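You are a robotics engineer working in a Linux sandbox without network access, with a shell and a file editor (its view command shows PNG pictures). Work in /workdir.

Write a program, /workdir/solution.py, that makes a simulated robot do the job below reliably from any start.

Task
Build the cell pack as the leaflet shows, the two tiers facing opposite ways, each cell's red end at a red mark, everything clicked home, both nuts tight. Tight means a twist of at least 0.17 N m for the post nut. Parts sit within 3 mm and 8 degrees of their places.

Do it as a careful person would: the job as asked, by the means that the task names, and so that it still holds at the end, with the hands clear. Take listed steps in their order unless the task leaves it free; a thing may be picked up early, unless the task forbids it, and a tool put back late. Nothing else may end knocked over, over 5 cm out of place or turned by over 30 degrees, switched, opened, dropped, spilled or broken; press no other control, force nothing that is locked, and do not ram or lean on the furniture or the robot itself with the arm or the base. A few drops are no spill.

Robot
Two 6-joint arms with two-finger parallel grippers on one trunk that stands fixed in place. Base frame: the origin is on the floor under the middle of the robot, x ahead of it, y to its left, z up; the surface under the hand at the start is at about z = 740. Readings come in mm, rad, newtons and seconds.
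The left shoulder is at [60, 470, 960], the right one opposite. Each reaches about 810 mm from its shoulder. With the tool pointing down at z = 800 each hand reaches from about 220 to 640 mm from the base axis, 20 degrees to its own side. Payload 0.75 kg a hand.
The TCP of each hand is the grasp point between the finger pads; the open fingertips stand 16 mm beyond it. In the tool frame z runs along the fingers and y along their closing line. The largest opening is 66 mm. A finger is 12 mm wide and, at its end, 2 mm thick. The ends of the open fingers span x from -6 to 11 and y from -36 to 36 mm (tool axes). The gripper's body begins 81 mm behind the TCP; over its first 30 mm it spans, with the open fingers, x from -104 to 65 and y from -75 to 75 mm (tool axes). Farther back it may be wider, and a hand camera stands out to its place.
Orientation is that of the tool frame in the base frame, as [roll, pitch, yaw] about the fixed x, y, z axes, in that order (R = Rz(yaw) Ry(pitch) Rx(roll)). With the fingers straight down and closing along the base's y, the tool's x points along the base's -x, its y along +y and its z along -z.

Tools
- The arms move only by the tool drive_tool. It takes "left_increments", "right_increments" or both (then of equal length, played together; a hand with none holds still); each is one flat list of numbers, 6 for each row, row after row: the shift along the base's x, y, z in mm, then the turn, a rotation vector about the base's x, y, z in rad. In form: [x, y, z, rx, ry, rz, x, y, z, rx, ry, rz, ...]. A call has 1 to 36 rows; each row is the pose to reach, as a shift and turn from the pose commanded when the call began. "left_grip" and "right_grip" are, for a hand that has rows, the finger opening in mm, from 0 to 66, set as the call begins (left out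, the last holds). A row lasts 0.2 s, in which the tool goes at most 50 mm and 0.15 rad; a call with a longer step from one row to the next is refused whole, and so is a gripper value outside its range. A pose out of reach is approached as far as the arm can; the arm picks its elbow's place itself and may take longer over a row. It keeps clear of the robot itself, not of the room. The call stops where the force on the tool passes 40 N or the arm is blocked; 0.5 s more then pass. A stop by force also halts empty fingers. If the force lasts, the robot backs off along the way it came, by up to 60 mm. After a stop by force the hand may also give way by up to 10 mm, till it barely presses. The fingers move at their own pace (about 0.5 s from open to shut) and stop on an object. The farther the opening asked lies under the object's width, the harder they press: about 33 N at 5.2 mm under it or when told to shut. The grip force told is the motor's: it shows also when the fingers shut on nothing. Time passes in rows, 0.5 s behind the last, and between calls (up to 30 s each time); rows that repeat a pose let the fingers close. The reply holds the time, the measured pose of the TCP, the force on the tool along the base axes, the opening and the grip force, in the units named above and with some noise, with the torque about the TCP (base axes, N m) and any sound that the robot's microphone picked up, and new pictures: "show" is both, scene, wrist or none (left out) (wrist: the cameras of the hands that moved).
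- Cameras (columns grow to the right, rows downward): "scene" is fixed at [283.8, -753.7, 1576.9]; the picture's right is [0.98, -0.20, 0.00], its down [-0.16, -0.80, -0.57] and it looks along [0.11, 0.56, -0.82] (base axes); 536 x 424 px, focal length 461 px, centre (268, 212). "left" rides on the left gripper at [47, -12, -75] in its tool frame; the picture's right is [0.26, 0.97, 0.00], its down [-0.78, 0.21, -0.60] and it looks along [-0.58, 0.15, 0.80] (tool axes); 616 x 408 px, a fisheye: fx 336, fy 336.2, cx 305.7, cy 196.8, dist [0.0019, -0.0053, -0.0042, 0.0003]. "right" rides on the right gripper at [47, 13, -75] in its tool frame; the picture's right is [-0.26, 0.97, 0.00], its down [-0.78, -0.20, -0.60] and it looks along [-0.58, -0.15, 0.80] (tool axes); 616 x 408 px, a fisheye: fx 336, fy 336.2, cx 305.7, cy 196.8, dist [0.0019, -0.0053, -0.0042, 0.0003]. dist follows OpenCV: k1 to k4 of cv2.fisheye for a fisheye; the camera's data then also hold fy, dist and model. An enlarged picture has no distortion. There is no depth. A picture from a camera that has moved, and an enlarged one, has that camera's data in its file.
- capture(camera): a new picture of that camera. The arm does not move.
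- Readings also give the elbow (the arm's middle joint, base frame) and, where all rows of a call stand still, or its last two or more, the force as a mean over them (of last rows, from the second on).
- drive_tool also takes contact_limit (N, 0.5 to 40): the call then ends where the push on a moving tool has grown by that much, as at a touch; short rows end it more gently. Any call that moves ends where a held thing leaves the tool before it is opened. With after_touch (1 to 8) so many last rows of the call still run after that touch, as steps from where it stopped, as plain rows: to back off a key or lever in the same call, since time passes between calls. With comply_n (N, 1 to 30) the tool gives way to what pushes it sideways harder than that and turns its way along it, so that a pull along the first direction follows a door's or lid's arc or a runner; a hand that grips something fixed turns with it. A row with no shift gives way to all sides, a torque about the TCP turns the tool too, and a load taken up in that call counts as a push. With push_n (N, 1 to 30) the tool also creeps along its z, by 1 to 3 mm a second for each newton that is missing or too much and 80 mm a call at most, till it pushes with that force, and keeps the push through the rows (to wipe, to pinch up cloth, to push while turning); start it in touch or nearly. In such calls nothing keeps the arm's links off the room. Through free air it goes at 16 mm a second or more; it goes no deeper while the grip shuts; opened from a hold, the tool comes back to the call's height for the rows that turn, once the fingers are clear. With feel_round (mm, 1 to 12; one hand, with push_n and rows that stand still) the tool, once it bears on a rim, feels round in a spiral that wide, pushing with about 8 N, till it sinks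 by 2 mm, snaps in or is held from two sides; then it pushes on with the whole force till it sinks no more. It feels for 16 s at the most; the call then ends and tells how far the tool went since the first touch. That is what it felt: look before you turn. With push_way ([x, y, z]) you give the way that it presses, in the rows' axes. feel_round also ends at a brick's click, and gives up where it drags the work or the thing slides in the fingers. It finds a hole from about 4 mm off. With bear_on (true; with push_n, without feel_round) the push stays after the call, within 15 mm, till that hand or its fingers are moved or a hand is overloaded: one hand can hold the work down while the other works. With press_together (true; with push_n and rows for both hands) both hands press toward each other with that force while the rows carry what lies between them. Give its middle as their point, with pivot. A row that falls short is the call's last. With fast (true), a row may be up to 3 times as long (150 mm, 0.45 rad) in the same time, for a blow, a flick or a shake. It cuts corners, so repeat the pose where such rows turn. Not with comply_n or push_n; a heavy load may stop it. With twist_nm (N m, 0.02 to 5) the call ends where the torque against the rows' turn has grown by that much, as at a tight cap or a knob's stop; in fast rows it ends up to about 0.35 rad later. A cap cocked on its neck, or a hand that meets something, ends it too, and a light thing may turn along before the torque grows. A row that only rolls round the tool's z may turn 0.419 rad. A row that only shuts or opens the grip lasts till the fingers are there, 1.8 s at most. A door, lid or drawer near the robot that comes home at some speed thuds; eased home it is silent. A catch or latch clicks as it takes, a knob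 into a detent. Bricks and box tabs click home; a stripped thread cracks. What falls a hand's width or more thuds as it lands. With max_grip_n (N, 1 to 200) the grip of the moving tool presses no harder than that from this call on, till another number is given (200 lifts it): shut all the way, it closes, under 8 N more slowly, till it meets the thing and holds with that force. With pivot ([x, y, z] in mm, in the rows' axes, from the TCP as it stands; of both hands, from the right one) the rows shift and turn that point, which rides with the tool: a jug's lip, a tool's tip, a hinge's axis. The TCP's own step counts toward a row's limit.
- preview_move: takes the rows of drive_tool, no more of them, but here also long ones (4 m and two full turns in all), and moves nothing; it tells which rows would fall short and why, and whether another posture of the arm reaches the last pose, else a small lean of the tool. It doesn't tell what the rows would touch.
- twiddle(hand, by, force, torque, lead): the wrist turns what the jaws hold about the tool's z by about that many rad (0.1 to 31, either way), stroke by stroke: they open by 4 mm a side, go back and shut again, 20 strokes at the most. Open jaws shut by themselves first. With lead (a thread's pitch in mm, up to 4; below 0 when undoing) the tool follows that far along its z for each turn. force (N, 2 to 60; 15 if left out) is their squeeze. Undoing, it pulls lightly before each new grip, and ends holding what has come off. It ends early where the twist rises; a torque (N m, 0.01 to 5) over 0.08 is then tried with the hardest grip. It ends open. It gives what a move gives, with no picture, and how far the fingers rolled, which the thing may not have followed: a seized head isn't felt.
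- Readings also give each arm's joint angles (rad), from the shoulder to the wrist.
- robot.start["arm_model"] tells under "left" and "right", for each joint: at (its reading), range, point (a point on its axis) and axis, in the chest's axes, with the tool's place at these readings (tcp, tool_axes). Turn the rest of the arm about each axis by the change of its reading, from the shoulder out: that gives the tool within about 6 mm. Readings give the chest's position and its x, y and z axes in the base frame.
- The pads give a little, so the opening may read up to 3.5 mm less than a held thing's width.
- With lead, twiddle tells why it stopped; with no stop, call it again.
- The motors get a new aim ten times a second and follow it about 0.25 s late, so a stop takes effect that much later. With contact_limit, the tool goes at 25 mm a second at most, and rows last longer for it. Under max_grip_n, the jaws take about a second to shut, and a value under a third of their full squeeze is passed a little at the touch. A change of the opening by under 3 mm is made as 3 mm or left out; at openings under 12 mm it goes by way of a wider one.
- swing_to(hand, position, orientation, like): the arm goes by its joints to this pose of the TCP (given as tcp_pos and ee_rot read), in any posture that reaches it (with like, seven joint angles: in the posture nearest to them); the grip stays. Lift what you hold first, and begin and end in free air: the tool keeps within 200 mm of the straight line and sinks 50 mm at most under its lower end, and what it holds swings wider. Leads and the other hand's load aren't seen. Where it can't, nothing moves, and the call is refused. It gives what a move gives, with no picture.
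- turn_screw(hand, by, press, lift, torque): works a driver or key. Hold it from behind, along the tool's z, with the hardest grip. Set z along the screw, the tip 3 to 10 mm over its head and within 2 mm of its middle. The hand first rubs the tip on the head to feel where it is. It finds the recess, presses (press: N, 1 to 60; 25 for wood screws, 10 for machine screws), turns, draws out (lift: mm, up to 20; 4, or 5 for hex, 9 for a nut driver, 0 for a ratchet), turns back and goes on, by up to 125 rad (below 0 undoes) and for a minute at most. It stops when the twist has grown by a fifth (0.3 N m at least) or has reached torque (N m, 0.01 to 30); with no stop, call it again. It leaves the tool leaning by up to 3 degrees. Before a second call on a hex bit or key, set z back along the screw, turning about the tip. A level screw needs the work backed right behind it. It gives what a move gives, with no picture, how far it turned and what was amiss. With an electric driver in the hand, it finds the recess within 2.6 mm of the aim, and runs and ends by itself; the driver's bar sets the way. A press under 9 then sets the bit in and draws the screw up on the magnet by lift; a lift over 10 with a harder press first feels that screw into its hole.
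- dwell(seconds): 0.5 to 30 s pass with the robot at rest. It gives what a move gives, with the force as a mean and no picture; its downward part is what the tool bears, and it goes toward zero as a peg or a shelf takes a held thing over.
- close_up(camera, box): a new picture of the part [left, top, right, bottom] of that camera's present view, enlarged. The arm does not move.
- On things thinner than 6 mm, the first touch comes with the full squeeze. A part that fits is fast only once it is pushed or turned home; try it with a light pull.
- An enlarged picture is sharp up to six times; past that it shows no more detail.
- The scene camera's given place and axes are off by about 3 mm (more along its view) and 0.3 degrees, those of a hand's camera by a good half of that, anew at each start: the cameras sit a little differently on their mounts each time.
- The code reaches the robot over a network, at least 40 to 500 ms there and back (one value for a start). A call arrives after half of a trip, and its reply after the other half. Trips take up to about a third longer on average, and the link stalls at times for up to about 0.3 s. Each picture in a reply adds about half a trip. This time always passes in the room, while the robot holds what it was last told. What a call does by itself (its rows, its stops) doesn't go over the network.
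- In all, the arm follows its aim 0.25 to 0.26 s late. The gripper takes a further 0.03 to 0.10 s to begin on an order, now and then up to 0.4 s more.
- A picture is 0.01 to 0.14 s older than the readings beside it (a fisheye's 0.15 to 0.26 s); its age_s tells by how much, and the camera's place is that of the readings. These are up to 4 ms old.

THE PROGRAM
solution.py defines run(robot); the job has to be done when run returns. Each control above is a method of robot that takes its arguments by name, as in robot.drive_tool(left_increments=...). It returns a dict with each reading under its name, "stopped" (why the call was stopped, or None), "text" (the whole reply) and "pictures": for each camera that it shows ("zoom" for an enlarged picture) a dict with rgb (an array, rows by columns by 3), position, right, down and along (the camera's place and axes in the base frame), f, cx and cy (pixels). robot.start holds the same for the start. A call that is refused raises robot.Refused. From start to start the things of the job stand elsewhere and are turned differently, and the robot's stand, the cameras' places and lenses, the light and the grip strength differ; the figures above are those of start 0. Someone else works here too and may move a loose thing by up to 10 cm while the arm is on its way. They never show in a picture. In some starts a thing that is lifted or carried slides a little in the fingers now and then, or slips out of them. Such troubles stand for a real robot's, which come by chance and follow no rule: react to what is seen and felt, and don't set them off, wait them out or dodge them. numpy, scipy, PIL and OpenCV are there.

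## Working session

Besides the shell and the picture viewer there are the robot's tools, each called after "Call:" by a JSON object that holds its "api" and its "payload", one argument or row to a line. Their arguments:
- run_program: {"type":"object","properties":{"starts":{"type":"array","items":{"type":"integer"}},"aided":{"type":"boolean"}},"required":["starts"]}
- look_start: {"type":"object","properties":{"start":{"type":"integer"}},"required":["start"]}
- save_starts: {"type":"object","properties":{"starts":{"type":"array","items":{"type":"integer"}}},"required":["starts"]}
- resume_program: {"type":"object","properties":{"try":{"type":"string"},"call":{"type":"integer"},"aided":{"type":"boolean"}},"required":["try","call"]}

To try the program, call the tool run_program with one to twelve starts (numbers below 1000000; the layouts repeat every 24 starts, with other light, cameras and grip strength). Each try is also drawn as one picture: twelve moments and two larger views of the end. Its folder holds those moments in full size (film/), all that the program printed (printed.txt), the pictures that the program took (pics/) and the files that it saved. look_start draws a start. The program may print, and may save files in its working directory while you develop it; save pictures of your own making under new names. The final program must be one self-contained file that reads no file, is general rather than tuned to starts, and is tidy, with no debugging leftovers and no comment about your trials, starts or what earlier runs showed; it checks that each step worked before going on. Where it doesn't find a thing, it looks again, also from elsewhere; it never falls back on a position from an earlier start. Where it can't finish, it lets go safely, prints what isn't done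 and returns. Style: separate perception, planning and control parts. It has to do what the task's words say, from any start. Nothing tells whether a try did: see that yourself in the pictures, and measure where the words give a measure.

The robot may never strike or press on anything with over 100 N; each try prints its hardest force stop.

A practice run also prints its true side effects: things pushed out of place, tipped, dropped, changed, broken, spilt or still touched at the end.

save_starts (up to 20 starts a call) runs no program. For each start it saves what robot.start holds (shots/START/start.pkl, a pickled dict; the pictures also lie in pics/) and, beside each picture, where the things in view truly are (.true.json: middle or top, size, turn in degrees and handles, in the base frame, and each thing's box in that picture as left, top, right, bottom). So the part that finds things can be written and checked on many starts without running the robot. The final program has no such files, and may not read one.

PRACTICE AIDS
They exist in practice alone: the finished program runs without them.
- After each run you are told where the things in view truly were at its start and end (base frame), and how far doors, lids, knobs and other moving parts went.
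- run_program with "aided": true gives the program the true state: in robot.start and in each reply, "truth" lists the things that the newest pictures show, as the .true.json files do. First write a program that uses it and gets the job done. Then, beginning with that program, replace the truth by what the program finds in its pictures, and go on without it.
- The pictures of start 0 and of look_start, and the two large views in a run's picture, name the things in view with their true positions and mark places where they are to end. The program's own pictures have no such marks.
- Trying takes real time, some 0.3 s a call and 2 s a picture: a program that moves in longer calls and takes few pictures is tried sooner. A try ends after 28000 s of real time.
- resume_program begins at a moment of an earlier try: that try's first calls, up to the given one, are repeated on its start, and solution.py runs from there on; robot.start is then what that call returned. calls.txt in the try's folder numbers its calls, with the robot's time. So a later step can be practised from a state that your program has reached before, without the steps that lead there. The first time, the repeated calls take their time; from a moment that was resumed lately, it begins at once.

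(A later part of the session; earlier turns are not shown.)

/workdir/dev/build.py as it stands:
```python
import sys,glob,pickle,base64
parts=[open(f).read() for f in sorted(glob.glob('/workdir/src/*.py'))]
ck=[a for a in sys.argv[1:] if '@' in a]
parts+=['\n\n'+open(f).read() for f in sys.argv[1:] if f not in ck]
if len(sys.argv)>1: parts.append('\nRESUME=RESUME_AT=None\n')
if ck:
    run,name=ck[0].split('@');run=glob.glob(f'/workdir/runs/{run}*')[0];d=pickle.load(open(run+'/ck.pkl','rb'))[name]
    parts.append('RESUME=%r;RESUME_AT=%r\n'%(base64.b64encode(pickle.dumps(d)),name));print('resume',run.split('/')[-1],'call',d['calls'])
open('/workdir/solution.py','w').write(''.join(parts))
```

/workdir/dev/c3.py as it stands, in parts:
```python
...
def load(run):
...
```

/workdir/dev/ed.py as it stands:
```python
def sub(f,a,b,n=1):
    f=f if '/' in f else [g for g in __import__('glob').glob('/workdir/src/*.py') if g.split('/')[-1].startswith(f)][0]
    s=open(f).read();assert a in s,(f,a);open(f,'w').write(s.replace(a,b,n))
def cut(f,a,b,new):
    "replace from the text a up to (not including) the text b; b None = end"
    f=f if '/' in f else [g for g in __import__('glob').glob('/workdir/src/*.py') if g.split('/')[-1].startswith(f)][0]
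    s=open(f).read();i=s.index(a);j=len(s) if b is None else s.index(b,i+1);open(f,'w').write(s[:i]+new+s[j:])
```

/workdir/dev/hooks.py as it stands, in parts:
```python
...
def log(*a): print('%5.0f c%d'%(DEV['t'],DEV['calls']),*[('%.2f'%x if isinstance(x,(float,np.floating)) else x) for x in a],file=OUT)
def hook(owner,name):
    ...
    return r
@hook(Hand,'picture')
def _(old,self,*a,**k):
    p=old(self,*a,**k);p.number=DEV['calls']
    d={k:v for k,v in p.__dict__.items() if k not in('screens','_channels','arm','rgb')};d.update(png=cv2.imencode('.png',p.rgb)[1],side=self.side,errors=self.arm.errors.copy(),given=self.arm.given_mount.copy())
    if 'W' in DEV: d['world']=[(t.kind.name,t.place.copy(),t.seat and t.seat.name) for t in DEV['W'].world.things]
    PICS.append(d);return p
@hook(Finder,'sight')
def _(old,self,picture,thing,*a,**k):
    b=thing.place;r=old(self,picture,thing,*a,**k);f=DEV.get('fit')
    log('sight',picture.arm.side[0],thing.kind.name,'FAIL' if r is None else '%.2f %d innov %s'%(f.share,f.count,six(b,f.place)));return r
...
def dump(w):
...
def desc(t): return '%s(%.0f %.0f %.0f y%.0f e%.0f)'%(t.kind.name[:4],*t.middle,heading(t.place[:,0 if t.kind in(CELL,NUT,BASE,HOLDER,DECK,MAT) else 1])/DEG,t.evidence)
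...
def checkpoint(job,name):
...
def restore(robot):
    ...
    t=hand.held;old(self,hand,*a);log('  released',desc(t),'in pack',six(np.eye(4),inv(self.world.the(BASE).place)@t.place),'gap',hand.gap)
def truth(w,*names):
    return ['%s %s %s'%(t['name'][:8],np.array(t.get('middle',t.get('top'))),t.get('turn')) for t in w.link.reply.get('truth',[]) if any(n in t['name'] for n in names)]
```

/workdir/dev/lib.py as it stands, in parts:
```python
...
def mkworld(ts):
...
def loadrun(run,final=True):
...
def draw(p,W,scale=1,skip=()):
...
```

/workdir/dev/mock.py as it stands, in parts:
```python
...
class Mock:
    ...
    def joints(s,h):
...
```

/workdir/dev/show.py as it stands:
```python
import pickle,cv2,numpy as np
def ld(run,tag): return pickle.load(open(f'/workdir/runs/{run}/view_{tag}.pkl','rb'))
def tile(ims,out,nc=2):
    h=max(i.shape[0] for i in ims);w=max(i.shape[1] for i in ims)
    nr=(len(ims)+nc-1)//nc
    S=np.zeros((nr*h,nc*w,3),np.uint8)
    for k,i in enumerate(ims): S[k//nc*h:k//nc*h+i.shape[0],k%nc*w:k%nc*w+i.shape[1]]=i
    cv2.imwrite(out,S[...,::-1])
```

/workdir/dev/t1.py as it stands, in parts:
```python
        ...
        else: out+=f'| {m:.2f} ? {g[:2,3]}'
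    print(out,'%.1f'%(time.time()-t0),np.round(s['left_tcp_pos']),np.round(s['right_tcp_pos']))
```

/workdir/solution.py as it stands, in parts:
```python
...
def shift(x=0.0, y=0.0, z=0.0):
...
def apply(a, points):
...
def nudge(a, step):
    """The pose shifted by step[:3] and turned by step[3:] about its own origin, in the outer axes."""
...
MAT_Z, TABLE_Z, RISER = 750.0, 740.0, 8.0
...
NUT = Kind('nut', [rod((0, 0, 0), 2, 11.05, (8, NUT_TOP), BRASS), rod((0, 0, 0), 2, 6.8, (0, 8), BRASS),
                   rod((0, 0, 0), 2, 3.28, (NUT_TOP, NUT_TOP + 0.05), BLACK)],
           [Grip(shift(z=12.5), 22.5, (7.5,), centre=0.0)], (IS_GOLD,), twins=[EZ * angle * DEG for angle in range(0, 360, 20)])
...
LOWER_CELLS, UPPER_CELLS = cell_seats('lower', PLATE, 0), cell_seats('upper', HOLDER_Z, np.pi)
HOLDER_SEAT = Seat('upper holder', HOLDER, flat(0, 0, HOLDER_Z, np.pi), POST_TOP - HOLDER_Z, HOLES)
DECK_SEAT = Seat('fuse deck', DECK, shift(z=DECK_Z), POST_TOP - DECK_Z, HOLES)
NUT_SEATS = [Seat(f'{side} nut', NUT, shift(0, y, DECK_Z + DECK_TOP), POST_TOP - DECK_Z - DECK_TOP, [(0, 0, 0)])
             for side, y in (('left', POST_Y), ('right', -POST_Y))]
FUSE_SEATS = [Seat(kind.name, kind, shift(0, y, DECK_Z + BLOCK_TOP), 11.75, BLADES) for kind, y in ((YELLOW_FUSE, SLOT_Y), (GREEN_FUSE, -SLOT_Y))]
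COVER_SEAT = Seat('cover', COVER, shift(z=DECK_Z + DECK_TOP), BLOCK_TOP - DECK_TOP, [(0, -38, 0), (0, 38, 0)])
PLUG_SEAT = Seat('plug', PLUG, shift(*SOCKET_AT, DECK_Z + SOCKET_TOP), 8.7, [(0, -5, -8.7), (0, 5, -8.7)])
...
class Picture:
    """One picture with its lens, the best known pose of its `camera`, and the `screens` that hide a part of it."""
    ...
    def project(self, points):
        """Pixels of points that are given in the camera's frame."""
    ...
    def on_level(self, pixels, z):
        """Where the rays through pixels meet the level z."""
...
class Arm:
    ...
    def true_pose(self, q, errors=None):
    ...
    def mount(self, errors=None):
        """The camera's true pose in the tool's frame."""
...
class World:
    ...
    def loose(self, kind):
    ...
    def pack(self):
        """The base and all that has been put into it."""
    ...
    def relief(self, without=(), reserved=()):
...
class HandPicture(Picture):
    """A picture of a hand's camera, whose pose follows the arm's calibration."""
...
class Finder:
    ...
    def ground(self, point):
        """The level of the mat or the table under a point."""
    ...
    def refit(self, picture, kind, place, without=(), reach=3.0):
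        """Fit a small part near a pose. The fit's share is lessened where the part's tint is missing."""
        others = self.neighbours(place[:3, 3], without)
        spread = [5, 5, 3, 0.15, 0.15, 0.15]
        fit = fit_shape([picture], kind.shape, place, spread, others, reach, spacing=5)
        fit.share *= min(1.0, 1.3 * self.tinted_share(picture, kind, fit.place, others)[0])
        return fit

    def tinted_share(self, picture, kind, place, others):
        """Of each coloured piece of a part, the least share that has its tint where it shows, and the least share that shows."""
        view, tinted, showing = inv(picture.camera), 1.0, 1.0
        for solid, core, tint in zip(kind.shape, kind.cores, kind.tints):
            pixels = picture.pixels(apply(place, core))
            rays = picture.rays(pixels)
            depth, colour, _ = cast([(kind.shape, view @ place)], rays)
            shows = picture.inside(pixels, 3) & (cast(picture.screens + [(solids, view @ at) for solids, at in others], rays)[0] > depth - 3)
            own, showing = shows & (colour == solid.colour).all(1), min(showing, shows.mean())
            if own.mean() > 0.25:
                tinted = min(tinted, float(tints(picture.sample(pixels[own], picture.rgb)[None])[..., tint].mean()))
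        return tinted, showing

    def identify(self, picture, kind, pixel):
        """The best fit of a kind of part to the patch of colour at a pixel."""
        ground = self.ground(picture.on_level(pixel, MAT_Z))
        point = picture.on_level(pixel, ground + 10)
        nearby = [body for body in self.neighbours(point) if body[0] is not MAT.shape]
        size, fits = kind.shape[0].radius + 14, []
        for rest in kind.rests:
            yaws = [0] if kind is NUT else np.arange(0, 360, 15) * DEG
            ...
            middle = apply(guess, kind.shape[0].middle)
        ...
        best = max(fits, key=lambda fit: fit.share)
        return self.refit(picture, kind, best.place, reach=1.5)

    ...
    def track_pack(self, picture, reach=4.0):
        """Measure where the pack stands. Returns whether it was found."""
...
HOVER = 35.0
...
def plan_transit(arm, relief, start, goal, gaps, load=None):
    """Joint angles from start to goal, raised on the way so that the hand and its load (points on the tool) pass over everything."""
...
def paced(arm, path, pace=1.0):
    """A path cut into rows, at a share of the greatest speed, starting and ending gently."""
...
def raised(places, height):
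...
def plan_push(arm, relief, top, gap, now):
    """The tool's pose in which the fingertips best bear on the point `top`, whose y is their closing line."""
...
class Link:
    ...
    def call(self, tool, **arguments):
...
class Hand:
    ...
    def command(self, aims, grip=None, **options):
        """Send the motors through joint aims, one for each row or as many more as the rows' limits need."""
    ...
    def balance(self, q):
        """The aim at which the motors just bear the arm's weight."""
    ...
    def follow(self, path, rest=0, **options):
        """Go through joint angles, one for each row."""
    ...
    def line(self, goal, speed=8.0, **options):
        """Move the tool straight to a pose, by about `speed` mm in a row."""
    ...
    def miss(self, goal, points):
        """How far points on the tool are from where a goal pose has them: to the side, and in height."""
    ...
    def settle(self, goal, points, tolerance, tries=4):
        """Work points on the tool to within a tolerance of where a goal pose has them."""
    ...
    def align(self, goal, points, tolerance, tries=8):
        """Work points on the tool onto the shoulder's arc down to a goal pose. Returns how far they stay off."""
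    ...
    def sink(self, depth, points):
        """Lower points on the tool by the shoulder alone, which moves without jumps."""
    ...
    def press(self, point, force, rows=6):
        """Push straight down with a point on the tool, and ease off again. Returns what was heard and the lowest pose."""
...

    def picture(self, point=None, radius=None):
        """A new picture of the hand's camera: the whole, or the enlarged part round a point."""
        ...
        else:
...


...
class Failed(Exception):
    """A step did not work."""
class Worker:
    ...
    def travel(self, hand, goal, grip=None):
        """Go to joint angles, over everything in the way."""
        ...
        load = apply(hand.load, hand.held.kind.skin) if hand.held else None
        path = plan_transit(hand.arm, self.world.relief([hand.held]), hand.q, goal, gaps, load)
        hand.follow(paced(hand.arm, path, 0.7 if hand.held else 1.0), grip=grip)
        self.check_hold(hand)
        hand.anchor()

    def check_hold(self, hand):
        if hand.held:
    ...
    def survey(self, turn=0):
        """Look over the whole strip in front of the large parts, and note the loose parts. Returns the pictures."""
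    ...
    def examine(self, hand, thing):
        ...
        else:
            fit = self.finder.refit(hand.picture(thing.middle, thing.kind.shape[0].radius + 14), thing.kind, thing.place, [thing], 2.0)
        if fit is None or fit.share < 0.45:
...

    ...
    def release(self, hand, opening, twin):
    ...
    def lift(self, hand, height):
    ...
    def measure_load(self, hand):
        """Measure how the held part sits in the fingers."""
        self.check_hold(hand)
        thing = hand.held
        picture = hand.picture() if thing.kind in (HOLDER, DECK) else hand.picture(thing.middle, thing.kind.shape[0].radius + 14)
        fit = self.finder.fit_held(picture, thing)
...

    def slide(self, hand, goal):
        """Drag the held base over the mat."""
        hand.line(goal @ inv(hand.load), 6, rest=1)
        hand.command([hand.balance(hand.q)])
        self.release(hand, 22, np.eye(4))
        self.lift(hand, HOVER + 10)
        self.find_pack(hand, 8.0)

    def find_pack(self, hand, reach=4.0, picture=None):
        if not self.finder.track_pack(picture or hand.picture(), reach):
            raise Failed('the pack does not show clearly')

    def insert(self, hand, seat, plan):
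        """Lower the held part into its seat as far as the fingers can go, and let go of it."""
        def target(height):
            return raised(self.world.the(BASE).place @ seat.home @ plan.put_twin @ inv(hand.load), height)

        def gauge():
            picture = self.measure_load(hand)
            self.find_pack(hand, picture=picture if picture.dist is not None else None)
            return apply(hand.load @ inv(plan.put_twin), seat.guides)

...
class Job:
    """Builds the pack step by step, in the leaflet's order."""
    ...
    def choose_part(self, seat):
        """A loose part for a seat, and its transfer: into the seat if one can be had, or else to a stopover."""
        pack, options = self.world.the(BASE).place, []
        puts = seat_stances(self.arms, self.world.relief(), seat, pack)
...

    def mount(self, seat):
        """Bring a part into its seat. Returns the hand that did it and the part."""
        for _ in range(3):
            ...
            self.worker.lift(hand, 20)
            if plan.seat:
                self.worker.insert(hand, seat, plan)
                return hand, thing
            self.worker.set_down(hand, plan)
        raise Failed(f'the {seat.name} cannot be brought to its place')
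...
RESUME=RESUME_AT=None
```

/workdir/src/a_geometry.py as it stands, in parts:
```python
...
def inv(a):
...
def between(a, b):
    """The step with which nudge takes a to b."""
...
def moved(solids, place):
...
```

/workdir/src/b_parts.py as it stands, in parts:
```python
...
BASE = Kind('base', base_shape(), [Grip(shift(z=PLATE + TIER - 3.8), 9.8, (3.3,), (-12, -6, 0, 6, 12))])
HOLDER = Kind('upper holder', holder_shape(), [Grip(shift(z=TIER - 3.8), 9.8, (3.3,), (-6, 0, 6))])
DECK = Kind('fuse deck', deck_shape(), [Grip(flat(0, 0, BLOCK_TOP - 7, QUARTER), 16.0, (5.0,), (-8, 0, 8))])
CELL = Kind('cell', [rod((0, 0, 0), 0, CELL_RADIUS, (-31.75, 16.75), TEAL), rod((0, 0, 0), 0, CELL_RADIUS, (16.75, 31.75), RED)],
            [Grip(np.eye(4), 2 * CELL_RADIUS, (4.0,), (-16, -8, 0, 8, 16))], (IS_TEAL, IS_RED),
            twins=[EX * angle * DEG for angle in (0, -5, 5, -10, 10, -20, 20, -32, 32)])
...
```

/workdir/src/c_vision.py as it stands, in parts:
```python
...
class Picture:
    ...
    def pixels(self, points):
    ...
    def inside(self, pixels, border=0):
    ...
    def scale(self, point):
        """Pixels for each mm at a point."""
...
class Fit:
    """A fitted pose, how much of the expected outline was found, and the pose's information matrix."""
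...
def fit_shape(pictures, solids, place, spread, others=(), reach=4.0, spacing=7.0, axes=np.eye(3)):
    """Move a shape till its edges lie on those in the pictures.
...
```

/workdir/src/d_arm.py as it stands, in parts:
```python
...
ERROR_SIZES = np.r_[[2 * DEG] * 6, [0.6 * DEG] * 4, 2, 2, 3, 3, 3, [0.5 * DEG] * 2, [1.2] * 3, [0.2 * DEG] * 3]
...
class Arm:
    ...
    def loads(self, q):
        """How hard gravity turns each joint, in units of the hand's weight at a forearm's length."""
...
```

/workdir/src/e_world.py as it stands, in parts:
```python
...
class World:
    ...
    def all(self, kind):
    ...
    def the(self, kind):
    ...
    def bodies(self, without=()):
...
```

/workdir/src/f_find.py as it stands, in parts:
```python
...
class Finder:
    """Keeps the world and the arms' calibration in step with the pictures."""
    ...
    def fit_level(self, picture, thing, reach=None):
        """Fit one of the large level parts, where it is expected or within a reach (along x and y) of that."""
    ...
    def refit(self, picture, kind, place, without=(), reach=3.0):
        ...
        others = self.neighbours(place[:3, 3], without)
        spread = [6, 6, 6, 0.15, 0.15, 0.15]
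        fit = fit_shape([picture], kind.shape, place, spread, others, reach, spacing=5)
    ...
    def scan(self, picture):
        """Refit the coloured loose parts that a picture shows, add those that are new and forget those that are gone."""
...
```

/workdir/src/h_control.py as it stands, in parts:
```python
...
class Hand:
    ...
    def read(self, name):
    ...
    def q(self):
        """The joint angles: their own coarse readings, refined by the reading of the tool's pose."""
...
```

```bash
cd /workdir; cat > dev/t8.py <<'EOF'
exec(open('/workdir/dev/lib.py').read())
for run in ('017_start0','017_start16'):
    A,pics,W0=loadrun(run,False);F=Finder(None,[]);W1=mkworld(pics[20].world)
    for p in pics:
        if p.number<57 or p.dist is None or p.number>113: continue
        F.world=W=mkworld(p.world)
        for k in (BASE,HOLDER,DECK):
            t=W.the(k)
            if p.scale(t.middle)>1 and p.inside(p.pixels(t.middle),-100):
                f=F.fit_level(p,t,(24,24))
                if f: print(run,p.number,p.side,k.name,between(t.place,f.place)*[1,1,1,57,57,57],f.count,p.q,p.arm.loads(p.q))
    print([ (p.side[0],p.q[3:].round(1).tolist()) for p in pics[:17]])
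    print({s:(a.errors/ERROR_SIZES).round(1).tolist() for s,a in A.items()})
EOF
python3 dev/t8.py
```

```text
017_start0 59 left upper holder [-1.23 -0.03  0.09 -0.04  0.05 -0.12] 165 [-0.79  0.82  1.16  0.01  1.15 -2.62] [ 0.    4.08  1.66 -0.    0.01  0.  ]
017_start0 73 right base [ 1.8  -0.8  -2.16 -2.39 -0.16 -2.6 ] 117 [ 0.92  0.95  0.89 -0.1   1.06  0.5 ] [0.   4.41 1.81 0.03 0.08 0.  ]
017_start0 73 right upper holder [-1.81 -1.1  -6.48 -0.38  0.09 -0.13] 162 [ 0.92  0.95  0.89 -0.1   1.06  0.5 ] [0.   4.41 1.81 0.03 0.08 0.  ]
[('r', [-0.0, 1.3, 0.4]), ('r', [0.0, 1.1, 0.1]), ('r', [-0.3, 1.4, 1.8]), ('r', [0.4, 1.2, -1.7]), ('r', [-0.0, 0.8, 0.2]), ('r', [0.0, 1.6, 0.7]), ('r', [0.0, 1.3, -0.2]), ('r', [0.3, 0.9, 1.5]), ('r', [0.2, 1.3, -1.5]), ('l', [-0.0, 1.5, -0.7]), ('l', [0.0, 1.3, -0.6]), ('l', [0.2, 1.6, -2.1]), ('l', [-0.1, 1.1, 0.9]), ('l', [0.0, 1.3, -0.6]), ('l', [-0.2, 0.7, -2.8]), ('l', [-0.2, 0.6, -2.6]), ('l', [0.3, 1.0, 1.6])]
{'left': [0.5, -1.0, -0.1, -0.9, 0.2, 0.5, 0.6, 0.7, -0.3, -0.3, -0.2, 0.8, 0.1, 0.2, -0.3, 0.4, -0.1, -0.6, 0.3, -1.1, 0.2, -0.9, -0.6], 'right': [0.6, -0.3, -0.0, -1.0, -0.8, 0.7, 0.4, 0.1, -0.4, 0.7, 0.8, 0.2, -0.1, -0.2, -0.4, -0.5, -0.5, -1.4, 0.3, 0.5, -0.5, 0.3, 0.4]}
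017_start16 59 left upper holder [-0.32  0.86  0.32  0.03 -0.27  0.09] 488 [-0.79  0.79  1.2   0.01  1.11 -0.77] [ 0.    4.04  1.65 -0.    0.01 -0.  ]
017_start16 99 left upper holder [-0.04  0.6  -0.55  0.19 -0.25  0.03] 413 [-0.69  0.95  0.91  0.29  0.98  2.35] [ 0.    4.43  1.83 -0.08  0.09 -0.  ]
017_start16 105 left upper holder [-1.02  0.16 -1.24 -0.12  0.09  0.45] 246 [-0.32  0.51  1.81  0.52  0.6   1.93] [ 0.    3.26  1.41 -0.07  0.05 -0.  ]
017_start16 113 right base [ 0.61 -0.89  0.42 -0.53  0.14 -0.26] 555 [ 0.65  0.75  1.33 -0.5   0.73 -2.15] [0.   4.01 1.7  0.09 0.08 0.  ]
[('r', [-0.0, 1.4, 0.4]), ('r', [-0.0, 1.3, 0.0]), ('r', [-0.3, 1.5, 1.7]), ('r', [0.3, 1.4, -1.6]), ('r', [-0.0, 0.9, 0.1]), ('r', [-0.0, 1.7, 0.6]), ('r', [-0.0, 1.5, -0.3]), ('r', [0.2, 1.0, 1.4]), ('r', [0.2, 1.4, -1.5]), ('l', [0.0, 1.3, -0.7]), ('l', [0.1, 1.3, -0.7]), ('l', [0.1, 1.4, -1.5]), ('l', [-0.2, 1.3, 0.9]), ('l', [-0.1, 1.3, -1.1]), ('l', [-0.4, 0.4, -1.6]), ('l', [-0.2, 0.7, -1.3]), ('l', [-0.4, 0.6, -2.6])]
{'left': [0.3, -0.4, -0.2, -0.3, 0.3, -0.4, 0.3, 0.7, -0.5, 0.2, -0.5, 0.8, 0.1, 0.2, -0.1, 0.6, -1.0, -0.9, -1.7, 0.2, -0.0, -0.3, 0.3], 'right': [0.3, -0.3, 0.1, 0.3, -1.1, -0.3, 0.3, 0.2, -0.3, 0.5, 0.5, 0.2, -0.1, -0.3, -0.7, -0.5, -1.2, 0.3, -1.7, -1.2, 0.2, 0.1, 0.2]}
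```

```bash
cd /workdir; tail -4 runs/017_start0/calls.txt | cut -c1-300; ls runs/017_start0/pics | tail -3; cat > dev/t8.py <<'EOF'
exec(open('/workdir/dev/lib.py').read())
A,pics,W0=loadrun('017_start0',False);p=pics[-1];W=mkworld(p.world)
sh=[s for k in (BASE,HOLDER) for s in moved(k.shape,inv(p.camera)@W.the(k).place)]
f=Fit(p.camera)
for r in (8,6,3,2): f=fit_shape([p],sh,f.place,[10,10,10,.07,.07,.07],W.bodies([W.the(BASE),W.the(HOLDER)]),r)
print(f.share,f.count,between(f.place,p.camera)*[1,1,1,57,57,57],p.camera[:3,3],p.tool)
p.camera=p.camera@inv(f.place)@p.camera
tile([draw(p,W,1.5)],'v/a.png',1)
EOF
python3 dev/t8.py
```

```text
70 191.2 s drive_tool
71 199.2 s drive_tool
72 204.1 s drive_tool
73 205.1 s drive_tool
088_zoom.png
098_right.json
098_right.png
0.5556499575191164 252 [-1.05  1.19 -1.01 -0.61 -0.45  0.01] [379.74  -4.13 865.19] [[ -0.85  -0.46   0.24 442.96]
 [ -0.44   0.89   0.13  17.01]
 [ -0.28   0.01  -0.96 806.26]
 [  0.     0.     0.     1.  ]]
```

View /workdir/v/a.png

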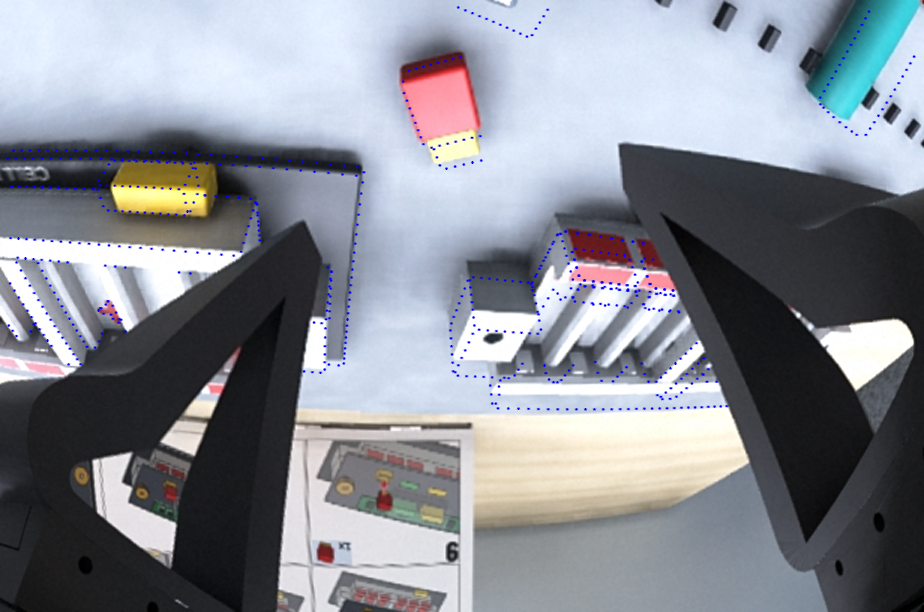

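```bash
cd /workdir; cat > dev/t8.py <<'EOF'
exec(open('/workdir/dev/lib.py').read())
import json
C=np.array([t['centre'] for f in glob.glob('/workdir/shots/0/pics/*.true.json') for t in json.load(open(f)) if 'lithium' in t['name']])
A,pics,W0=loadrun('017_start0',False);W=mkworld(pics[17].world);F=Finder(W,[])
for p in pics[17:]:
    if p.dist is None: continue
    W.things=W.things[:4];F.scan(p);o=[]
    for t in W.all(CELL): d=t.place[:3,3]-C;o.append('%s'%d[np.linalg.norm(d,axis=1).argmin()].round(0).astype(int))
    for k in (BASE,HOLDER,DECK):
        t=W.the(k);f=F.fit_level(p,t,(24,24)) if p.scale(t.middle)>.9 and p.inside(p.pixels(t.middle),-100) else None
        if f: o.append('%s %s'%(k.name,between(t.place,f.place)[:3].round(1)))
    print(p.number,p.side[0],p.q,*o)
print([p.q[:3].round(2).tolist() for p in pics[:9]])
EOF
python3 dev/t8.py; grep sight runs/017_start0/log.txt | head -9
```

```text
   10 c5 sight r fuse deck 0.95 302 innov [-38.52 -67.46  -4.67   0.8    2.09  -0.59]
   13 c7 sight r fuse deck 0.92 393 innov [ 0.02 -1.65  1.78  0.48  0.03 -0.01]
   18 c9 sight r fuse deck 0.96 330 innov [-0.74 -0.45  0.62  0.32  0.29 -0.23]
   25 c11 sight r fuse deck 0.96 324 innov [-0.22 -0.53  0.34 -0.05  0.18  0.18]
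   30 c13 sight r fuse deck 0.88 334 innov [ 0.22  0.08 -0.25 -0.06  0.07  0.05]
   34 c15 sight r base 0.92 478 innov [ 5.28  0.27  3.55  0.09 -0.01  0.09]
   39 c17 sight r base 0.93 521 innov [-0.17 -0.52  0.82 -0.48  0.33 -0.17]
   44 c19 sight r base 0.83 446 innov [ 0.1   0.21  0.9  -0.18 -0.08 -0.22]
   52 c21 sight r base 0.89 436 innov [-0.28  0.39  0.15 -0.3   0.22 -0.11]Traceback (most recent call last):
  File "/workdir/dev/t8.py", line 3, in <module>
    C=np.array([t['centre'] for f in glob.glob('/workdir/shots/0/pics/*.true.json') for t in json.load(open(f)) if 'lithium' in t['name']])
                                                                                                                                ~^^^^^^^^
TypeError: string indices must be integers, not 'str'
```

```bash
cd /workdir; sed -i "s/for t in json.load(open(f)) if/for t in json.load(open(f))['things'] if/" dev/t8.py; python3 dev/t8.py
```

```text
41 l [-0.35  0.04  2.1   0.23  0.98  1.63] [2 0 0] [ 4 -2 -1]
43 l [-0.59  0.45  1.53 -0.16  1.47 -0.54] [ -1   4 -10] [ 4  5 -9] [ 5  0 -1] upper holder [0.9 1.3 2.7]
45 l [-0.92  0.54  1.33  0.2   1.33  1.13] [1 1 1] [ 1  1 -1] [2 0 1] upper holder [-0.7  0.3  1. ]
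48 r [0.82 0.9  0.69 0.3  1.81 0.84] [ 0 -1 -1] [-1  0  0] [  0  -6 -10] [4 4 0] base [-0.4  0.8 -0.3]
50 r [ 0.73  0.3   1.72 -0.15  1.19 -1.29] [ 1 -2  0] base [-0.6  0.1  2.1]
52 r [0.35 0.31 1.75 0.17 1.45 0.3 ] [ 4  1 -1] [5 0 0] [-2  1 -8] [7 2 1] fuse deck [-0.1  0.6  0.3]
54 r [-0.   -0.02  2.17 -0.16  0.94 -1.99] [4 0 0] [6 2 0] [3 1 0] [ 4  0 -1] [ -1  11 -11] fuse deck [-0.4 -0.1  1.2]
56 r [-0.35  0.29  1.78 -0.07  1.45 -0.32] [5 2 0]
59 l [-0.79  0.82  1.16  0.01  1.15 -2.62] [-1  4 -6] [ 1 -1  0] [-14  18 -10] [ -3  17 -10] upper holder [-1.2 -0.   0.1]
73 r [ 0.92  0.95  0.89 -0.1   1.06  0.5 ] base [ 1.8 -0.8 -2.2] upper holder [-1.8 -1.1 -6.5]
[[0.37, 0.34, 1.46], [0.15, 0.37, 1.67], [0.41, 0.63, 1.34], [-0.2, 0.48, 1.57], [0.15, 0.26, 1.91], [0.73, 0.64, 0.97], [0.59, 0.75, 1.07], [0.57, 0.55, 1.44], [0.44, 0.69, 1.15]]
```

```bash
cd /workdir; python3 - <<'EOF'
exec(open('dev/ed.py').read())
sub('f','''    def tinted_share(''','''    def refit_deeply(self, picture, kind, place, without=(), reach=2.0):
        """Fit a small part whose height is in doubt, from several depths along the line of sight."""
        sight = apply(place, kind.shape[0].middle) - picture.camera[:3, 3]
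        fits = [self.refit(picture, kind, shift(*(sight * rise / sight[2])) @ place, without, reach) for rise in (0, 5, -5, 10, -10)]
        return max(fits, key=lambda fit: fit.share - 0.004 * abs(fit.place[2, 3] - place[2, 3]))

    def tinted_share(''')
sub('f',"ground = self.ground(picture.on_level(pixel, MAT_Z))","ground = self.ground(picture.on_level(pixel, MAT_Z + 10))")
sub('f',"return self.refit(picture, kind, best.place, reach=1.5)","return self.refit_deeply(picture, kind, best.place, reach=1.5)")
sub('f',"spread = [6, 6, 6, 0.15, 0.15, 0.15]","spread = [5, 5, 3, 0.15, 0.15, 0.15]")
cut('h',"    def picture(self",None,'''    def picture(self):
        """A new picture of the hand's camera, taken at rest."""
        for _ in range(3):
            before = self.reading
            self.command([self.aim], show='wrist')
            if np.linalg.norm(between(before, self.reading)[:3]) < 0.8:
                break
        data = self.link.reply['pictures'][self.side]
        self.mounts += 1
        change = between(self.arm.given_mount, inv(self.reading) @ Picture(data).camera)
        self.arm.given_mount = nudge(self.arm.given_mount, change / self.mounts)
        return HandPicture(data, self.arm, self.q, self.gap)

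    def close_up(self, point, radius):
        """An enlarged picture of what lies within a radius of a point."""
        seen = apply(inv(self.tool @ self.arm.mount()), point)
        half = np.clip(self.lens.focal[0] * radius / np.linalg.norm(seen), 40, self.lens.height / 2)
        middle = np.clip(self.lens.project(seen), half, np.array([self.lens.width, self.lens.height]) - half)
        data = self.link.call('close_up', camera=self.side, box=[int(v) for v in np.r_[middle - half, middle + half]])['pictures']['zoom']
        return HandPicture(data, self.arm, self.q, self.gap)
''')
sub('i',"self.finder.refit(hand.picture(thing.middle, thing.kind.shape[0].radius + 14), thing.kind, thing.place, [thing], 2.0)","self.finder.refit_deeply(hand.close_up(thing.middle, thing.kind.shape[0].radius + 14), thing.kind, thing.place, [thing])")
sub('i',"hand.picture(thing.middle, thing.kind.shape[0].radius + 14)","hand.close_up(thing.middle, thing.kind.shape[0].radius + 14)")
sub('i',"""        path = plan_transit(hand.arm, self.world.relief([hand.held]), hand.q, goal, gaps, load)
        hand.follow(paced(hand.arm, path, 0.7 if hand.held else 1.0), grip=grip)
""","""        path = plan_transit(hand.arm, self.world.relief([hand.held]), hand.q, goal, gaps, load)
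        if hand.arm.true_pose(path[1])[2, 3] > hand.tool[2, 3] + 12:
            hand.follow(paced(hand.arm, path[:2]))
            path = path[1:]
        hand.follow(paced(hand.arm, path, 0.7 if hand.held else 1.0), grip=grip)
""")
cut('i',"    def slide(","    def insert(",'''    def slide(self, hand, goal):
        """Drag the held base over the mat, aiming the farther ahead the more it lags."""
        tool, lead = goal @ inv(hand.load), np.zeros(6)
        for _ in range(5):
            hand.line(nudge(raised(tool, 3), lead), 7, rest=1)
            self.check_hold(hand)
            lag = between(hand.tool, tool) * [1, 1, 0, 0, 0, 1]
            if np.linalg.norm(lag[:2]) < 3:
                break
            lead = np.clip(lead + 0.9 * lag, -35, 35)
        hand.command(np.linspace(hand.aim, hand.balance(hand.q), 3)[1:])
        self.release(hand, 22, np.eye(4))
        self.lift(hand, HOVER + 10)
        self.find_pack(hand)

    def find_pack(self, hand, picture=None):
        picture = picture or hand.picture()
        if not any(self.finder.track_pack(picture, reach) for reach in (4, 9, 16)):
            raise Failed('the pack does not show clearly')

''')
cut('i',"    def insert(",None,'''    def seated(self, hand, seat, plan, height=0.0):
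        """The tool's pose at which the held part is a height above its seat."""
        return raised(self.world.the(BASE).place @ seat.home @ plan.put_twin @ inv(hand.load), height)

    def gauge(self, hand, seat, plan):
        """Measure the held part and the pack. Returns the part's guides in the tool's frame."""
        picture = self.measure_load(hand)
        self.find_pack(hand, picture if picture.dist is not None else None)
        return apply(hand.load @ inv(plan.put_twin), seat.guides)

    def enter(self, hand, seat, plan):
        """Line the held part up with its seat and lower it a little way in."""
        self.travel(hand, hand.arm.joints(self.seated(hand, seat, plan, seat.entry + 20)))
        guides = self.gauge(hand, seat, plan)
        hand.line(self.seated(hand, seat, plan, seat.entry + 7), 5)
        hand.settle(self.seated(hand, seat, plan, seat.entry + 6), guides, 2.5)
        if seat.kind is not CELL:
            guides = self.gauge(hand, seat, plan)
        mouth = self.seated(hand, seat, plan, seat.entry)
        hand.align(mouth, guides, 1.2 if seat.kind is CELL else 0.35)
        hand.sink(hand.miss(mouth, guides)[1] + 5, guides)
        return guides

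    def leave_in(self, hand, seat, plan):
        thing = hand.held
        self.release(hand, plan.width + (3.5 if seat.kind is CELL else 10), plan.put_twin)
        self.lift(hand, 22)
        thing.seat, thing.place = seat, self.world.the(BASE).place @ seat.home

    def push_home(self, hand, top, forces):
        """Press on a point (a pose in the pack's frame) with the fingertips, harder and harder till there is a click."""
        top = self.world.the(BASE).place @ top
        tool = plan_push(hand.arm, self.world.relief(), top, 8.0, hand.tool)
        if tool is None:
            raise Failed('the fingertips cannot get at the part')
        if np.linalg.norm(between(hand.tool, tool)[3:]) > 0.3:
            self.travel(hand, hand.arm.joints(raised(tool, 20)), 8.0)
        point = apply(inv(tool), top[:3, 3])
        hand.line(raised(tool, 6), 4, grip=8.0)
        hand.align(tool, [point], 1.5)
        hand.sink(hand.miss(tool, [point])[1] + 2, [point])
        heard = any('heard' in hand.press(point, force)[0] for force in forces)
        depth = hand.miss(tool, [point])[1]
        self.lift(hand, 25)
        return heard, depth
''')
sub('j',"""            if plan.seat:
                self.worker.insert(hand, seat, plan)
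                return hand, thing
""","""            if plan.seat:
                return hand, plan
""")
sub('j',"            thing = hand.held\n","")
sub('j','''    def mount(self, seat):
        """Bring a part into its seat. Returns the hand that did it and the part."""''','''    def fetch(self, seat):
        """Take up a part so that it can go into its seat. Returns the hand and its plan."""''')
sub('j',"        pack, options = self","        if not self.world.loose(seat.kind):\n            self.worker.survey(1)\n        pack, options = self")
sub('dev/hooks.py',"@hook(Hand,'picture')\ndef _(old,self,*a,**k):\n    p=old(self,*a,**k);","@hook(Hand,'picture')\ndef _(old,self):\n    c=DEV['calls'];p=keep(old,self)\n    if DEV['calls']>c+1: log('  unsteady',DEV['calls']-c)\n    return p\n@hook(Hand,'close_up')\ndef _(old,*a): return keep(old,*a)\ndef keep(old,self,*a,**k):\n    p=old(self,*a,**k);")
cut('dev/hooks.py',"def truth(w",None,'''def truth(w,*names):
    T=w.link.reply.get('truth',[]);b=[t for t in T if t['name']=='pack base']
    return ['%s %s y%s t%s z%s'%(t['name'][-6:],t['centre'][:2],t['yaw'],t['tilt'],t['foot_top_z']) for t in T if not b or np.linalg.norm(np.subtract(t['centre'],b[0]['centre']))<110]
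''')
open('dev/x6.py','w').write('''def step(j,seat):
    w=j.worker;hand,plan=j.fetch(seat);guides=w.enter(hand,seat,plan);above=lambda:hand.miss(w.seated(hand,seat,plan),guides)
    log('  entered',*above(),'entry',seat.entry)
    if seat.kind is CELL:
        hand.line(w.seated(hand,seat,plan,10.5),4);w.leave_in(hand,seat,plan)
        log('  pushed',*w.push_home(hand,shift(z=8.2+10)@seat.home,(14,19,23)))
    elif seat.kind is NUT:
        hand.picture();hand.close_up(hand.held.middle,30)
        for k in range(4):
            r=w.link.call('twiddle',hand=hand.side,by=25.0,lead=1.0,torque=0.25);log('  twiddled',*above(),hand.gap)
            if 'twist' in r['text'] and k: break
        hand.aim,hand.aim_known=hand.balance(hand.q),False;hand.hold_gap=hand.gap;w.leave_in(hand,seat,plan)
    else:
        hand.line(w.seated(hand,seat,plan),3,rest=1);log('  lowered',*above())
        for f in (8,14,20):
            h=hand.press(guides.mean(0),f)[0];log('  pressed',*above())
            if 'heard' in h: break
        w.leave_in(hand,seat,plan)
    if seat.kind is not CELL: w.find_pack(hand);log('truth',truth(w))
def run(robot):
    j=restore(robot) if RESUME else Job(robot);w=DEV['W']=j.worker
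    full=RESUME or abs(robot.start['left_tcp_pos'][0]-FULL)<.5
    steps=[('looked',j.look_around),('near',j.draw_base_near)]+[(s.name,lambda s=s:step(j,s)) for s in (LOWER_CELLS if full else [])+[HOLDER_SEAT]+(UPPER_CELLS if full else [])+[DECK_SEAT]+NUT_SEATS+FUSE_SEATS+[COVER_SEAT,PLUG_SEAT]]
    if RESUME: steps=steps[[n for n,f in steps].index(RESUME_AT)+1:]
    try:
        for n,f in steps:
            f();checkpoint(j,n)
            if n=='looked': log(*[desc(t) for t in w.world.things])
    except Failed as e: print('failed',e)
    finally: dump(w)
import pickle
FULL=%.1f
'''%__import__('pickle').load(open('shots/16/start.pkl','rb'))['left_tcp_pos'][0])
EOF
python3 dev/build.py dev/hooks.py dev/x6.py; python3 dev/mock.py; tail -3 solution.py
```

```text
failed the fuse deck is not to be seen
mock ok 13 27.299999999999997
FULL=352.9

RESUME=RESUME_AT=None
```

Call:
{"api": "run_program", "payload": {
  "starts": [0,16,5],
  "aided": true
}}

```text
start 0: the program ran to its end; ended at 315 s after 127 calls; force stops 0; side effects: none; picture: runs/018_start0/film.png
truly, at the start (base frame, mm): pack base middle [520.0, -122.0, 782.0], turned -91.0 degrees; upper cell holder middle [527.0, 148.0, 761.0], turned 89.0 degrees; fuse deck middle [519.0, -392.0, 767.0], turned -91.0 degrees; lithium cell middle [333.0, 23.0, 759.0], turned 10.0 degrees; lithium cell middle [442.0, 91.0, 759.0], turned 15.0 degrees; lithium cell middle [377.0, 131.0, 759.0], turned 89.0 degrees; lithium cell middle [266.0, 127.0, 749.0], turned 0.0 degrees; lithium cell middle [334.0, 272.0, 759.0], turned 149.0 degrees; lithium cell middle [427.0, 278.0, 759.0], turned -144.0 degrees; lithium cell middle [308.0, -295.0, 759.0], turned -87.0 degrees; lithium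 cell middle [370.0, -332.0, 759.0], turned -91.0 degrees; lithium cell middle [255.0, -393.0, 749.0], turned 32.0 degrees; lithium cell middle [369.0, -408.0, 759.0], turned -91.0 degrees; lithium cell middle [441.0, -463.0, 759.0], turned 166.0 degrees; lithium cell middle [291.0, -506.0, 749.0], turned 177.0 degrees; post nut middle [401.0, -210.0, 758.0], turned 174.0 degrees
truly, at the end (base frame, mm): pack base middle [477.0, 7.0, 782.0], turned -90.0 degrees; upper cell holder middle [558.0, 404.0, 751.0], turned 89.0 degrees; fuse deck middle [519.0, -392.0, 767.0], turned -91.0 degrees; lithium cell middle [333.0, 23.0, 759.0], turned 10.0 degrees; lithium cell middle [448.0, 190.0, 759.0], turned -1.0 degrees; lithium cell middle [377.0, 132.0, 759.0], turned 89.0 degrees; lithium cell middle [266.0, 127.0, 749.0], turned 0.0 degrees; lithium cell middle [334.0, 272.0, 759.0], turned 149.0 degrees; lithium cell middle [427.0, 278.0, 759.0], turned -144.0 degrees; lithium cell middle [308.0, -295.0, 759.0], turned -87.0 degrees; lithium cell middle [370.0, -332.0, 759.0], turned -91.0 degrees; lithium cell middle [255.0, -393.0, 749.0], turned 32.0 degrees; lithium cell middle [369.0, -408.0, 759.0], turned -91.0 degrees; lithium cell middle [441.0, -463.0, 759.0], turned 166.0 degrees; lithium cell middle [291.0, -506.0, 749.0], turned 177.0 degrees; post nut middle [401.0, -210.0, 758.0], turned 174.0 degrees
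failed the upper holder slipped

start 16: the program ran to its end; ended at 172 s after 58 calls; force stops 0; side effects: none; picture: runs/018_start16/film.png
truly, at the start (base frame, mm): pack base middle [579.0, -161.0, 782.0], turned -91.0 degrees; upper cell holder middle [585.0, 109.0, 761.0], turned 89.0 degrees; fuse deck middle [579.0, -431.0, 767.0], turned -91.0 degrees; lithium cell middle [434.0, 16.0, 759.0], turned -91.0 degrees; lithium cell middle [434.0, 54.0, 759.0], turned -91.0 degrees; lithium cell middle [435.0, 92.0, 759.0], turned 89.0 degrees; lithium cell middle [358.0, 174.0, 749.0], turned -168.0 degrees; lithium cell middle [497.0, 234.0, 759.0], turned -43.0 degrees; lithium cell middle [366.0, 257.0, 749.0], turned 90.0 degrees; lithium cell middle [430.0, -334.0, 759.0], turned 89.0 degrees; lithium cell middle [429.0, -372.0, 759.0], turned -91.0 degrees; lithium cell middle [429.0, -410.0, 759.0], turned -91.0 degrees; lithium cell middle [428.0, -448.0, 759.0], turned -91.0 degrees; lithium cell middle [501.0, -513.0, 759.0], turned -165.0 degrees; lithium cell middle [335.0, -518.0, 749.0], turned -10.0 degrees; post nut middle [336.0, -211.0, 748.0], turned 45.0 degrees
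truly, at the end (base frame, mm): pack base middle [579.0, -161.0, 782.0], turned -91.0 degrees; upper cell holder middle [585.0, 109.0, 761.0], turned 89.0 degrees; fuse deck middle [579.0, -431.0, 767.0], turned -91.0 degrees; lithium cell middle [434.0, 16.0, 759.0], turned -91.0 degrees; lithium cell middle [434.0, 54.0, 759.0], turned -91.0 degrees; lithium cell middle [435.0, 92.0, 759.0], turned 89.0 degrees; lithium cell middle [358.0, 174.0, 749.0], turned -168.0 degrees; lithium cell middle [497.0, 234.0, 759.0], turned -43.0 degrees; lithium cell middle [366.0, 257.0, 749.0], turned 90.0 degrees; lithium cell middle [430.0, -334.0, 759.0], turned 89.0 degrees; lithium cell middle [429.0, -372.0, 759.0], turned -91.0 degrees; lithium cell middle [429.0, -410.0, 759.0], turned -91.0 degrees; lithium cell middle [428.0, -448.0, 759.0], turned -91.0 degrees; lithium cell middle [501.0, -513.0, 759.0], turned -165.0 degrees; lithium cell middle [335.0, -518.0, 749.0], turned -10.0 degrees; post nut middle [336.0, -211.0, 748.0], turned 45.0 degrees
failed no hand can get at the part

start 5: the program ran to its end; ended at 219 s after 88 calls; force stops 0; side effects: none; picture: runs/018_start5/film.png
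truly, at the start (base frame, mm): pack base middle [528.0, -57.0, 782.0], turned -89.0 degrees; upper cell holder middle [526.0, 213.0, 761.0], turned 91.0 degrees; fuse deck middle [536.0, -327.0, 767.0], turned -89.0 degrees; lithium cell middle [378.0, 115.0, 759.0], turned -89.0 degrees; lithium cell middle [452.0, 124.0, 759.0], turned 172.0 degrees; lithium cell middle [377.0, 191.0, 759.0], turned 91.0 degrees; lithium cell middle [376.0, 229.0, 759.0], turned -89.0 degrees; lithium cell middle [389.0, 398.0, 749.0], turned 90.0 degrees; lithium cell middle [375.0, 305.0, 759.0], turned 91.0 degrees; lithium cell middle [326.0, -215.0, 759.0], turned -123.0 degrees; lithium cell middle [385.0, -272.0, 759.0], turned -89.0 degrees; lithium cell middle [309.0, -331.0, 755.0], turned -119.0 degrees; lithium cell middle [261.0, -362.0, 749.0], turned -35.0 degrees; lithium cell middle [387.0, -386.0, 759.0], turned 91.0 degrees; lithium cell middle [459.0, -416.0, 759.0], turned 157.0 degrees; post nut middle [352.0, -112.0, 758.0], turned -77.0 degrees
truly, at the end (base frame, mm): pack base middle [528.0, -57.0, 782.0], turned -89.0 degrees; upper cell holder middle [526.0, 213.0, 761.0], turned 91.0 degrees; fuse deck middle [536.0, -327.0, 767.0], turned -89.0 degrees; lithium cell middle [378.0, 115.0, 759.0], turned -89.0 degrees; lithium cell middle [456.0, 122.0, 759.0], turned 172.0 degrees; lithium cell middle [377.0, 191.0, 759.0], turned 91.0 degrees; lithium cell middle [376.0, 229.0, 759.0], turned -89.0 degrees; lithium cell middle [389.0, 398.0, 749.0], turned 90.0 degrees; lithium cell middle [375.0, 305.0, 759.0], turned 91.0 degrees; lithium cell middle [326.0, -215.0, 759.0], turned -123.0 degrees; lithium cell middle [385.0, -272.0, 759.0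], turned -89.0 degrees; lithium cell middle [309.0, -331.0, 755.0], turned -119.0 degrees; lithium cell middle [261.0, -362.0, 749.0], turned -35.0 degrees; lithium cell middle [387.0, -386.0, 759.0], turned 91.0 degrees; lithium cell middle [459.0, -416.0, 759.0], turned 157.0 degrees; post nut middle [352.0, -112.0, 758.0], turned -77.0 degrees
failed no hand can get at the part
```

```bash
cd /workdir; L(){ grep -v sight runs/$1*/log.txt | cut -c1-${3:-200} | tail -n ${2:-30}; echo; }; L 018_start0 32; L 018_start16 3 900; L 018_start5 14 900; python3 dev/v.py 018_start0 -1 -2 018_start5 -1 -2
```

```text
  151 c56   unsteady 2
  165 c60 == checkpoint looked
  165 c60 fuse(524 -390 760 y-0 e0) base(525 -120 755 y-0 e0) uppe(528 151 751 y180 e0) mat(481 -119 745 y-0 e0) cell(339 279 759 y-121 e42) cell(384 131 754 y180 e35) cell(426 287 754 y-54 e40) cell(
  165 c60 approach l cell(446 83 754 y105 e46) cost 0.52 tilts 3 0 w 18.30 30.30 to [450.   192.   759.19]
  182 c64   seen [-2.1   2.96  3.26  1.49  1.78  0.93] ok
  187 c66   grasp miss [ 0.85  0.56 -1.24 -0.15 -0.24  0.19] gap 16.80 33.20
  190 c69   held 0.81 142 [ 0.53  0.34  2.    0.07 -2.3   0.02]
  195 c71   sink 10.28 [-0.94  0.66 -5.17] F [-7.8, 5.9, 10.8]
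  197 c73   released cell(449 185 758 y90 e84) in pack [-76.21 312.02   8.36   0.65   0.38  90.06] gap 29.80
  199 c74 approach l plug(438 14 765 y-63 e16) cost 0.73 tilts 15 15 w 19.00 31.00 to [286.46  14.58 744.55]
  208 c77   seen [ 4.06  3.38 -5.92 -1.06  0.84 -2.06] ok
  218 c83   grasp miss [ 2.78  0.57  2.21 -0.47 -0.1   0.32] gap 18.80 32.90
  222 c86   held 0.76 106 [ 1.22 -1.2   1.56 -1.26  7.12 -0.82]
  227 c88   sink 13.30 [ 0.49 -1.73 -0.11] F [-5.2, 10.8, 16.9]
  229 c90   released plug(279 5 752 y-60 e40) in pack [-238.13  129.13    1.81  110.15   28.66 -109.98] gap 30.80
  231 c91 approach l uppe(528 151 751 y180 e0) cost 0.91 tilts 8 8 w 9.80 21.80 to [558.02 408.   740.  ]
  237 c93   seen [-0.33 -0.21 -0.63 -0.03  0.04 -0.03] ok
  242 c95   grasp miss [ 1.17  0.09 -0.7   0.15 -0.07  0.06] gap 9.20 33.60
  248 c98   held 0.94 730 [ 0.91  0.24  0.87  0.26  0.34 -0.07]
  252 c100   sink 8.08 [ 0.48  0.1  -1.02] F [-13.1, 2.0, 10.2]
  254 c102   released uppe(558 408 743 y-180 e0) in pack [  31.94  527.74   -8.86   -0.87    0.25 -179.89] gap 22.20
  256 c103 approach r base(525 -120 755 y-0 e0) cost 0.89 tilts 30 30 w 9.80 21.80 to [490.   0. 750.]
  268 c106   seen [ 0.59 -0.5   0.57 -0.55  0.34 -0.11] ok
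  274 c110   grasp miss [ 0.66 -0.14 -0.09 -0.1  -0.22  0.04] gap 9.80 33.10
  290 c117   released base(481 9 755 y1 e0) in pack [0. 0. 0. 0. 0. 0.] gap 21.80
  295 c121   unsteady 3
  295 c121   pack True [-0.1  -0.56 -1.34 -0.16  0.26 -0.06] [481.11   8.09 748.45]
  295 c121 == checkpoint near
  295 c121 approach l uppe(558 408 743 y-180 e0) cost 1.06 tilts 22 22 w 9.80 21.80 to upper holder
  309 c124   seen [ 0.65 -0.34  1.11  0.11 -1.5  -0.04] ok
  313 c126   grasp miss [ 0.69 -0.06  0.41  0.03 -0.55 -0.09] gap 9.20 32.50
  315 c127 STOPPED drive_tool stopped in row 4 (left hand): the held thing left the tool; the commanded pose is now the measured one

  105 c40   unsteady 2
  171 c58 == checkpoint looked
  171 c58 fuse(585 -427 760 y0 e0) base(585 -156 755 y0 e0) uppe(587 113 751 y-180 e0) mat(541 -157 745 y0 e0) cell(373 260 745 y-179 e29) cell(359 183 749 y-77 e37) cell(443 94 753 y-180 e47) cell(495 233 754 y48 e28) cell(429 19 759 y1 e52) gree(418 233 744 y170 e7) cell(428 57 758 y-0 e50) cell(443 -331 755 y-180 e41) nut(339 -209 752 y-0 e23) nut(334 -287 748 y-0 e24) plug(449 -300 755 y-79 e25) cell(427 -370 759 y0 e42) cell(427 -407 759 y1 e48) cell(427 -445 759 y1 e50) cell(342 -523 749 y81 e28) yell(513 -363 753 y-176 e42) cell(507 -501 759 y-74 e47) cove(356 -35 752 y90 e0)

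  154 c59 == checkpoint looked
  154 c59 fuse(539 -323 760 y2 e0) base(530 -53 755 y2 e0) uppe(524 217 751 y-178 e0) mat(486 -54 745 y2 e0) cell(396 401 749 y-178 e39) cell(379 309 754 y-178 e43) cell(366 232 754 y2 e31) cell(381 194 753 y-178 e49) cell(369 118 759 y1 e50) cell(320 -208 754 y-32 e36) plug(445 70 755 y104 e19) yell(302 8 744 y-21 e40) nut(352 -104 755 y-0 e18) gree(344 -31 749 y-132 e6) nut(413 -187 764 y-0 e24) cell(380 -270 759 y3 e40) cell(305 -326 748 y-35 e48) cell(259 -369 744 y56 e22) cell(399 -384 759 y-179 e42) cell(468 -404 755 y-112 e51) cove(419 -55 770 y90 e0)
  154 c59 approach l plug(445 70 755 y104 e19) cost 0.40 tilts 3 0 w 19.00 31.00 to [432.85 156.   754.55]
  171 c63   seen [ 0.91 -1.08  2.65 -2.98  2.22  0.6 ] ok
  176 c65   grasp miss [ 0.08 -0.39  2.93 -0.69 -0.03 -0.09] gap 19.80 33.00
  180 c68   held 0.51 76 [ 0.44 -1.04  0.47  2.49  0.45 -3.71]
  185 c70   sink 26.05 [ 1.57 -1.25 -0.71] F [-10.7, 7.7, 23.2]
  187 c72   released plug(453 152 774 y90 e42) in pack [-80.07 207.6   24.2    0.12  88.3   -1.91] gap 30.80
  188 c73 approach r cove(419 -55 770 y90 e0) cost 0.46 tilts 0 0 w 24.00 36.00 to [282. -72. 740.]
  201 c77   seen [ -1.38  -3.56 -10.69   0.05   0.06  -0.71] ok
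  208 c80   grasp miss [ 2.39  1.51  0.86  0.39 -0.41 -0.09] gap 20.20 16.40
  212 c83   held 0.42 56 [-1.12 -0.39 -0.48 -0.71 -2.61 -1.72]
  216 c85   sink 9.88 [ -2.47  -3.82 -10.63] F [-6.0, -6.6, 2.0]
  218 c87   released cove(280 -77 752 y90 e0) in pack [-251.32  -16.67  -17.2    -1.15    0.58   -1.96] gap 36.10
```

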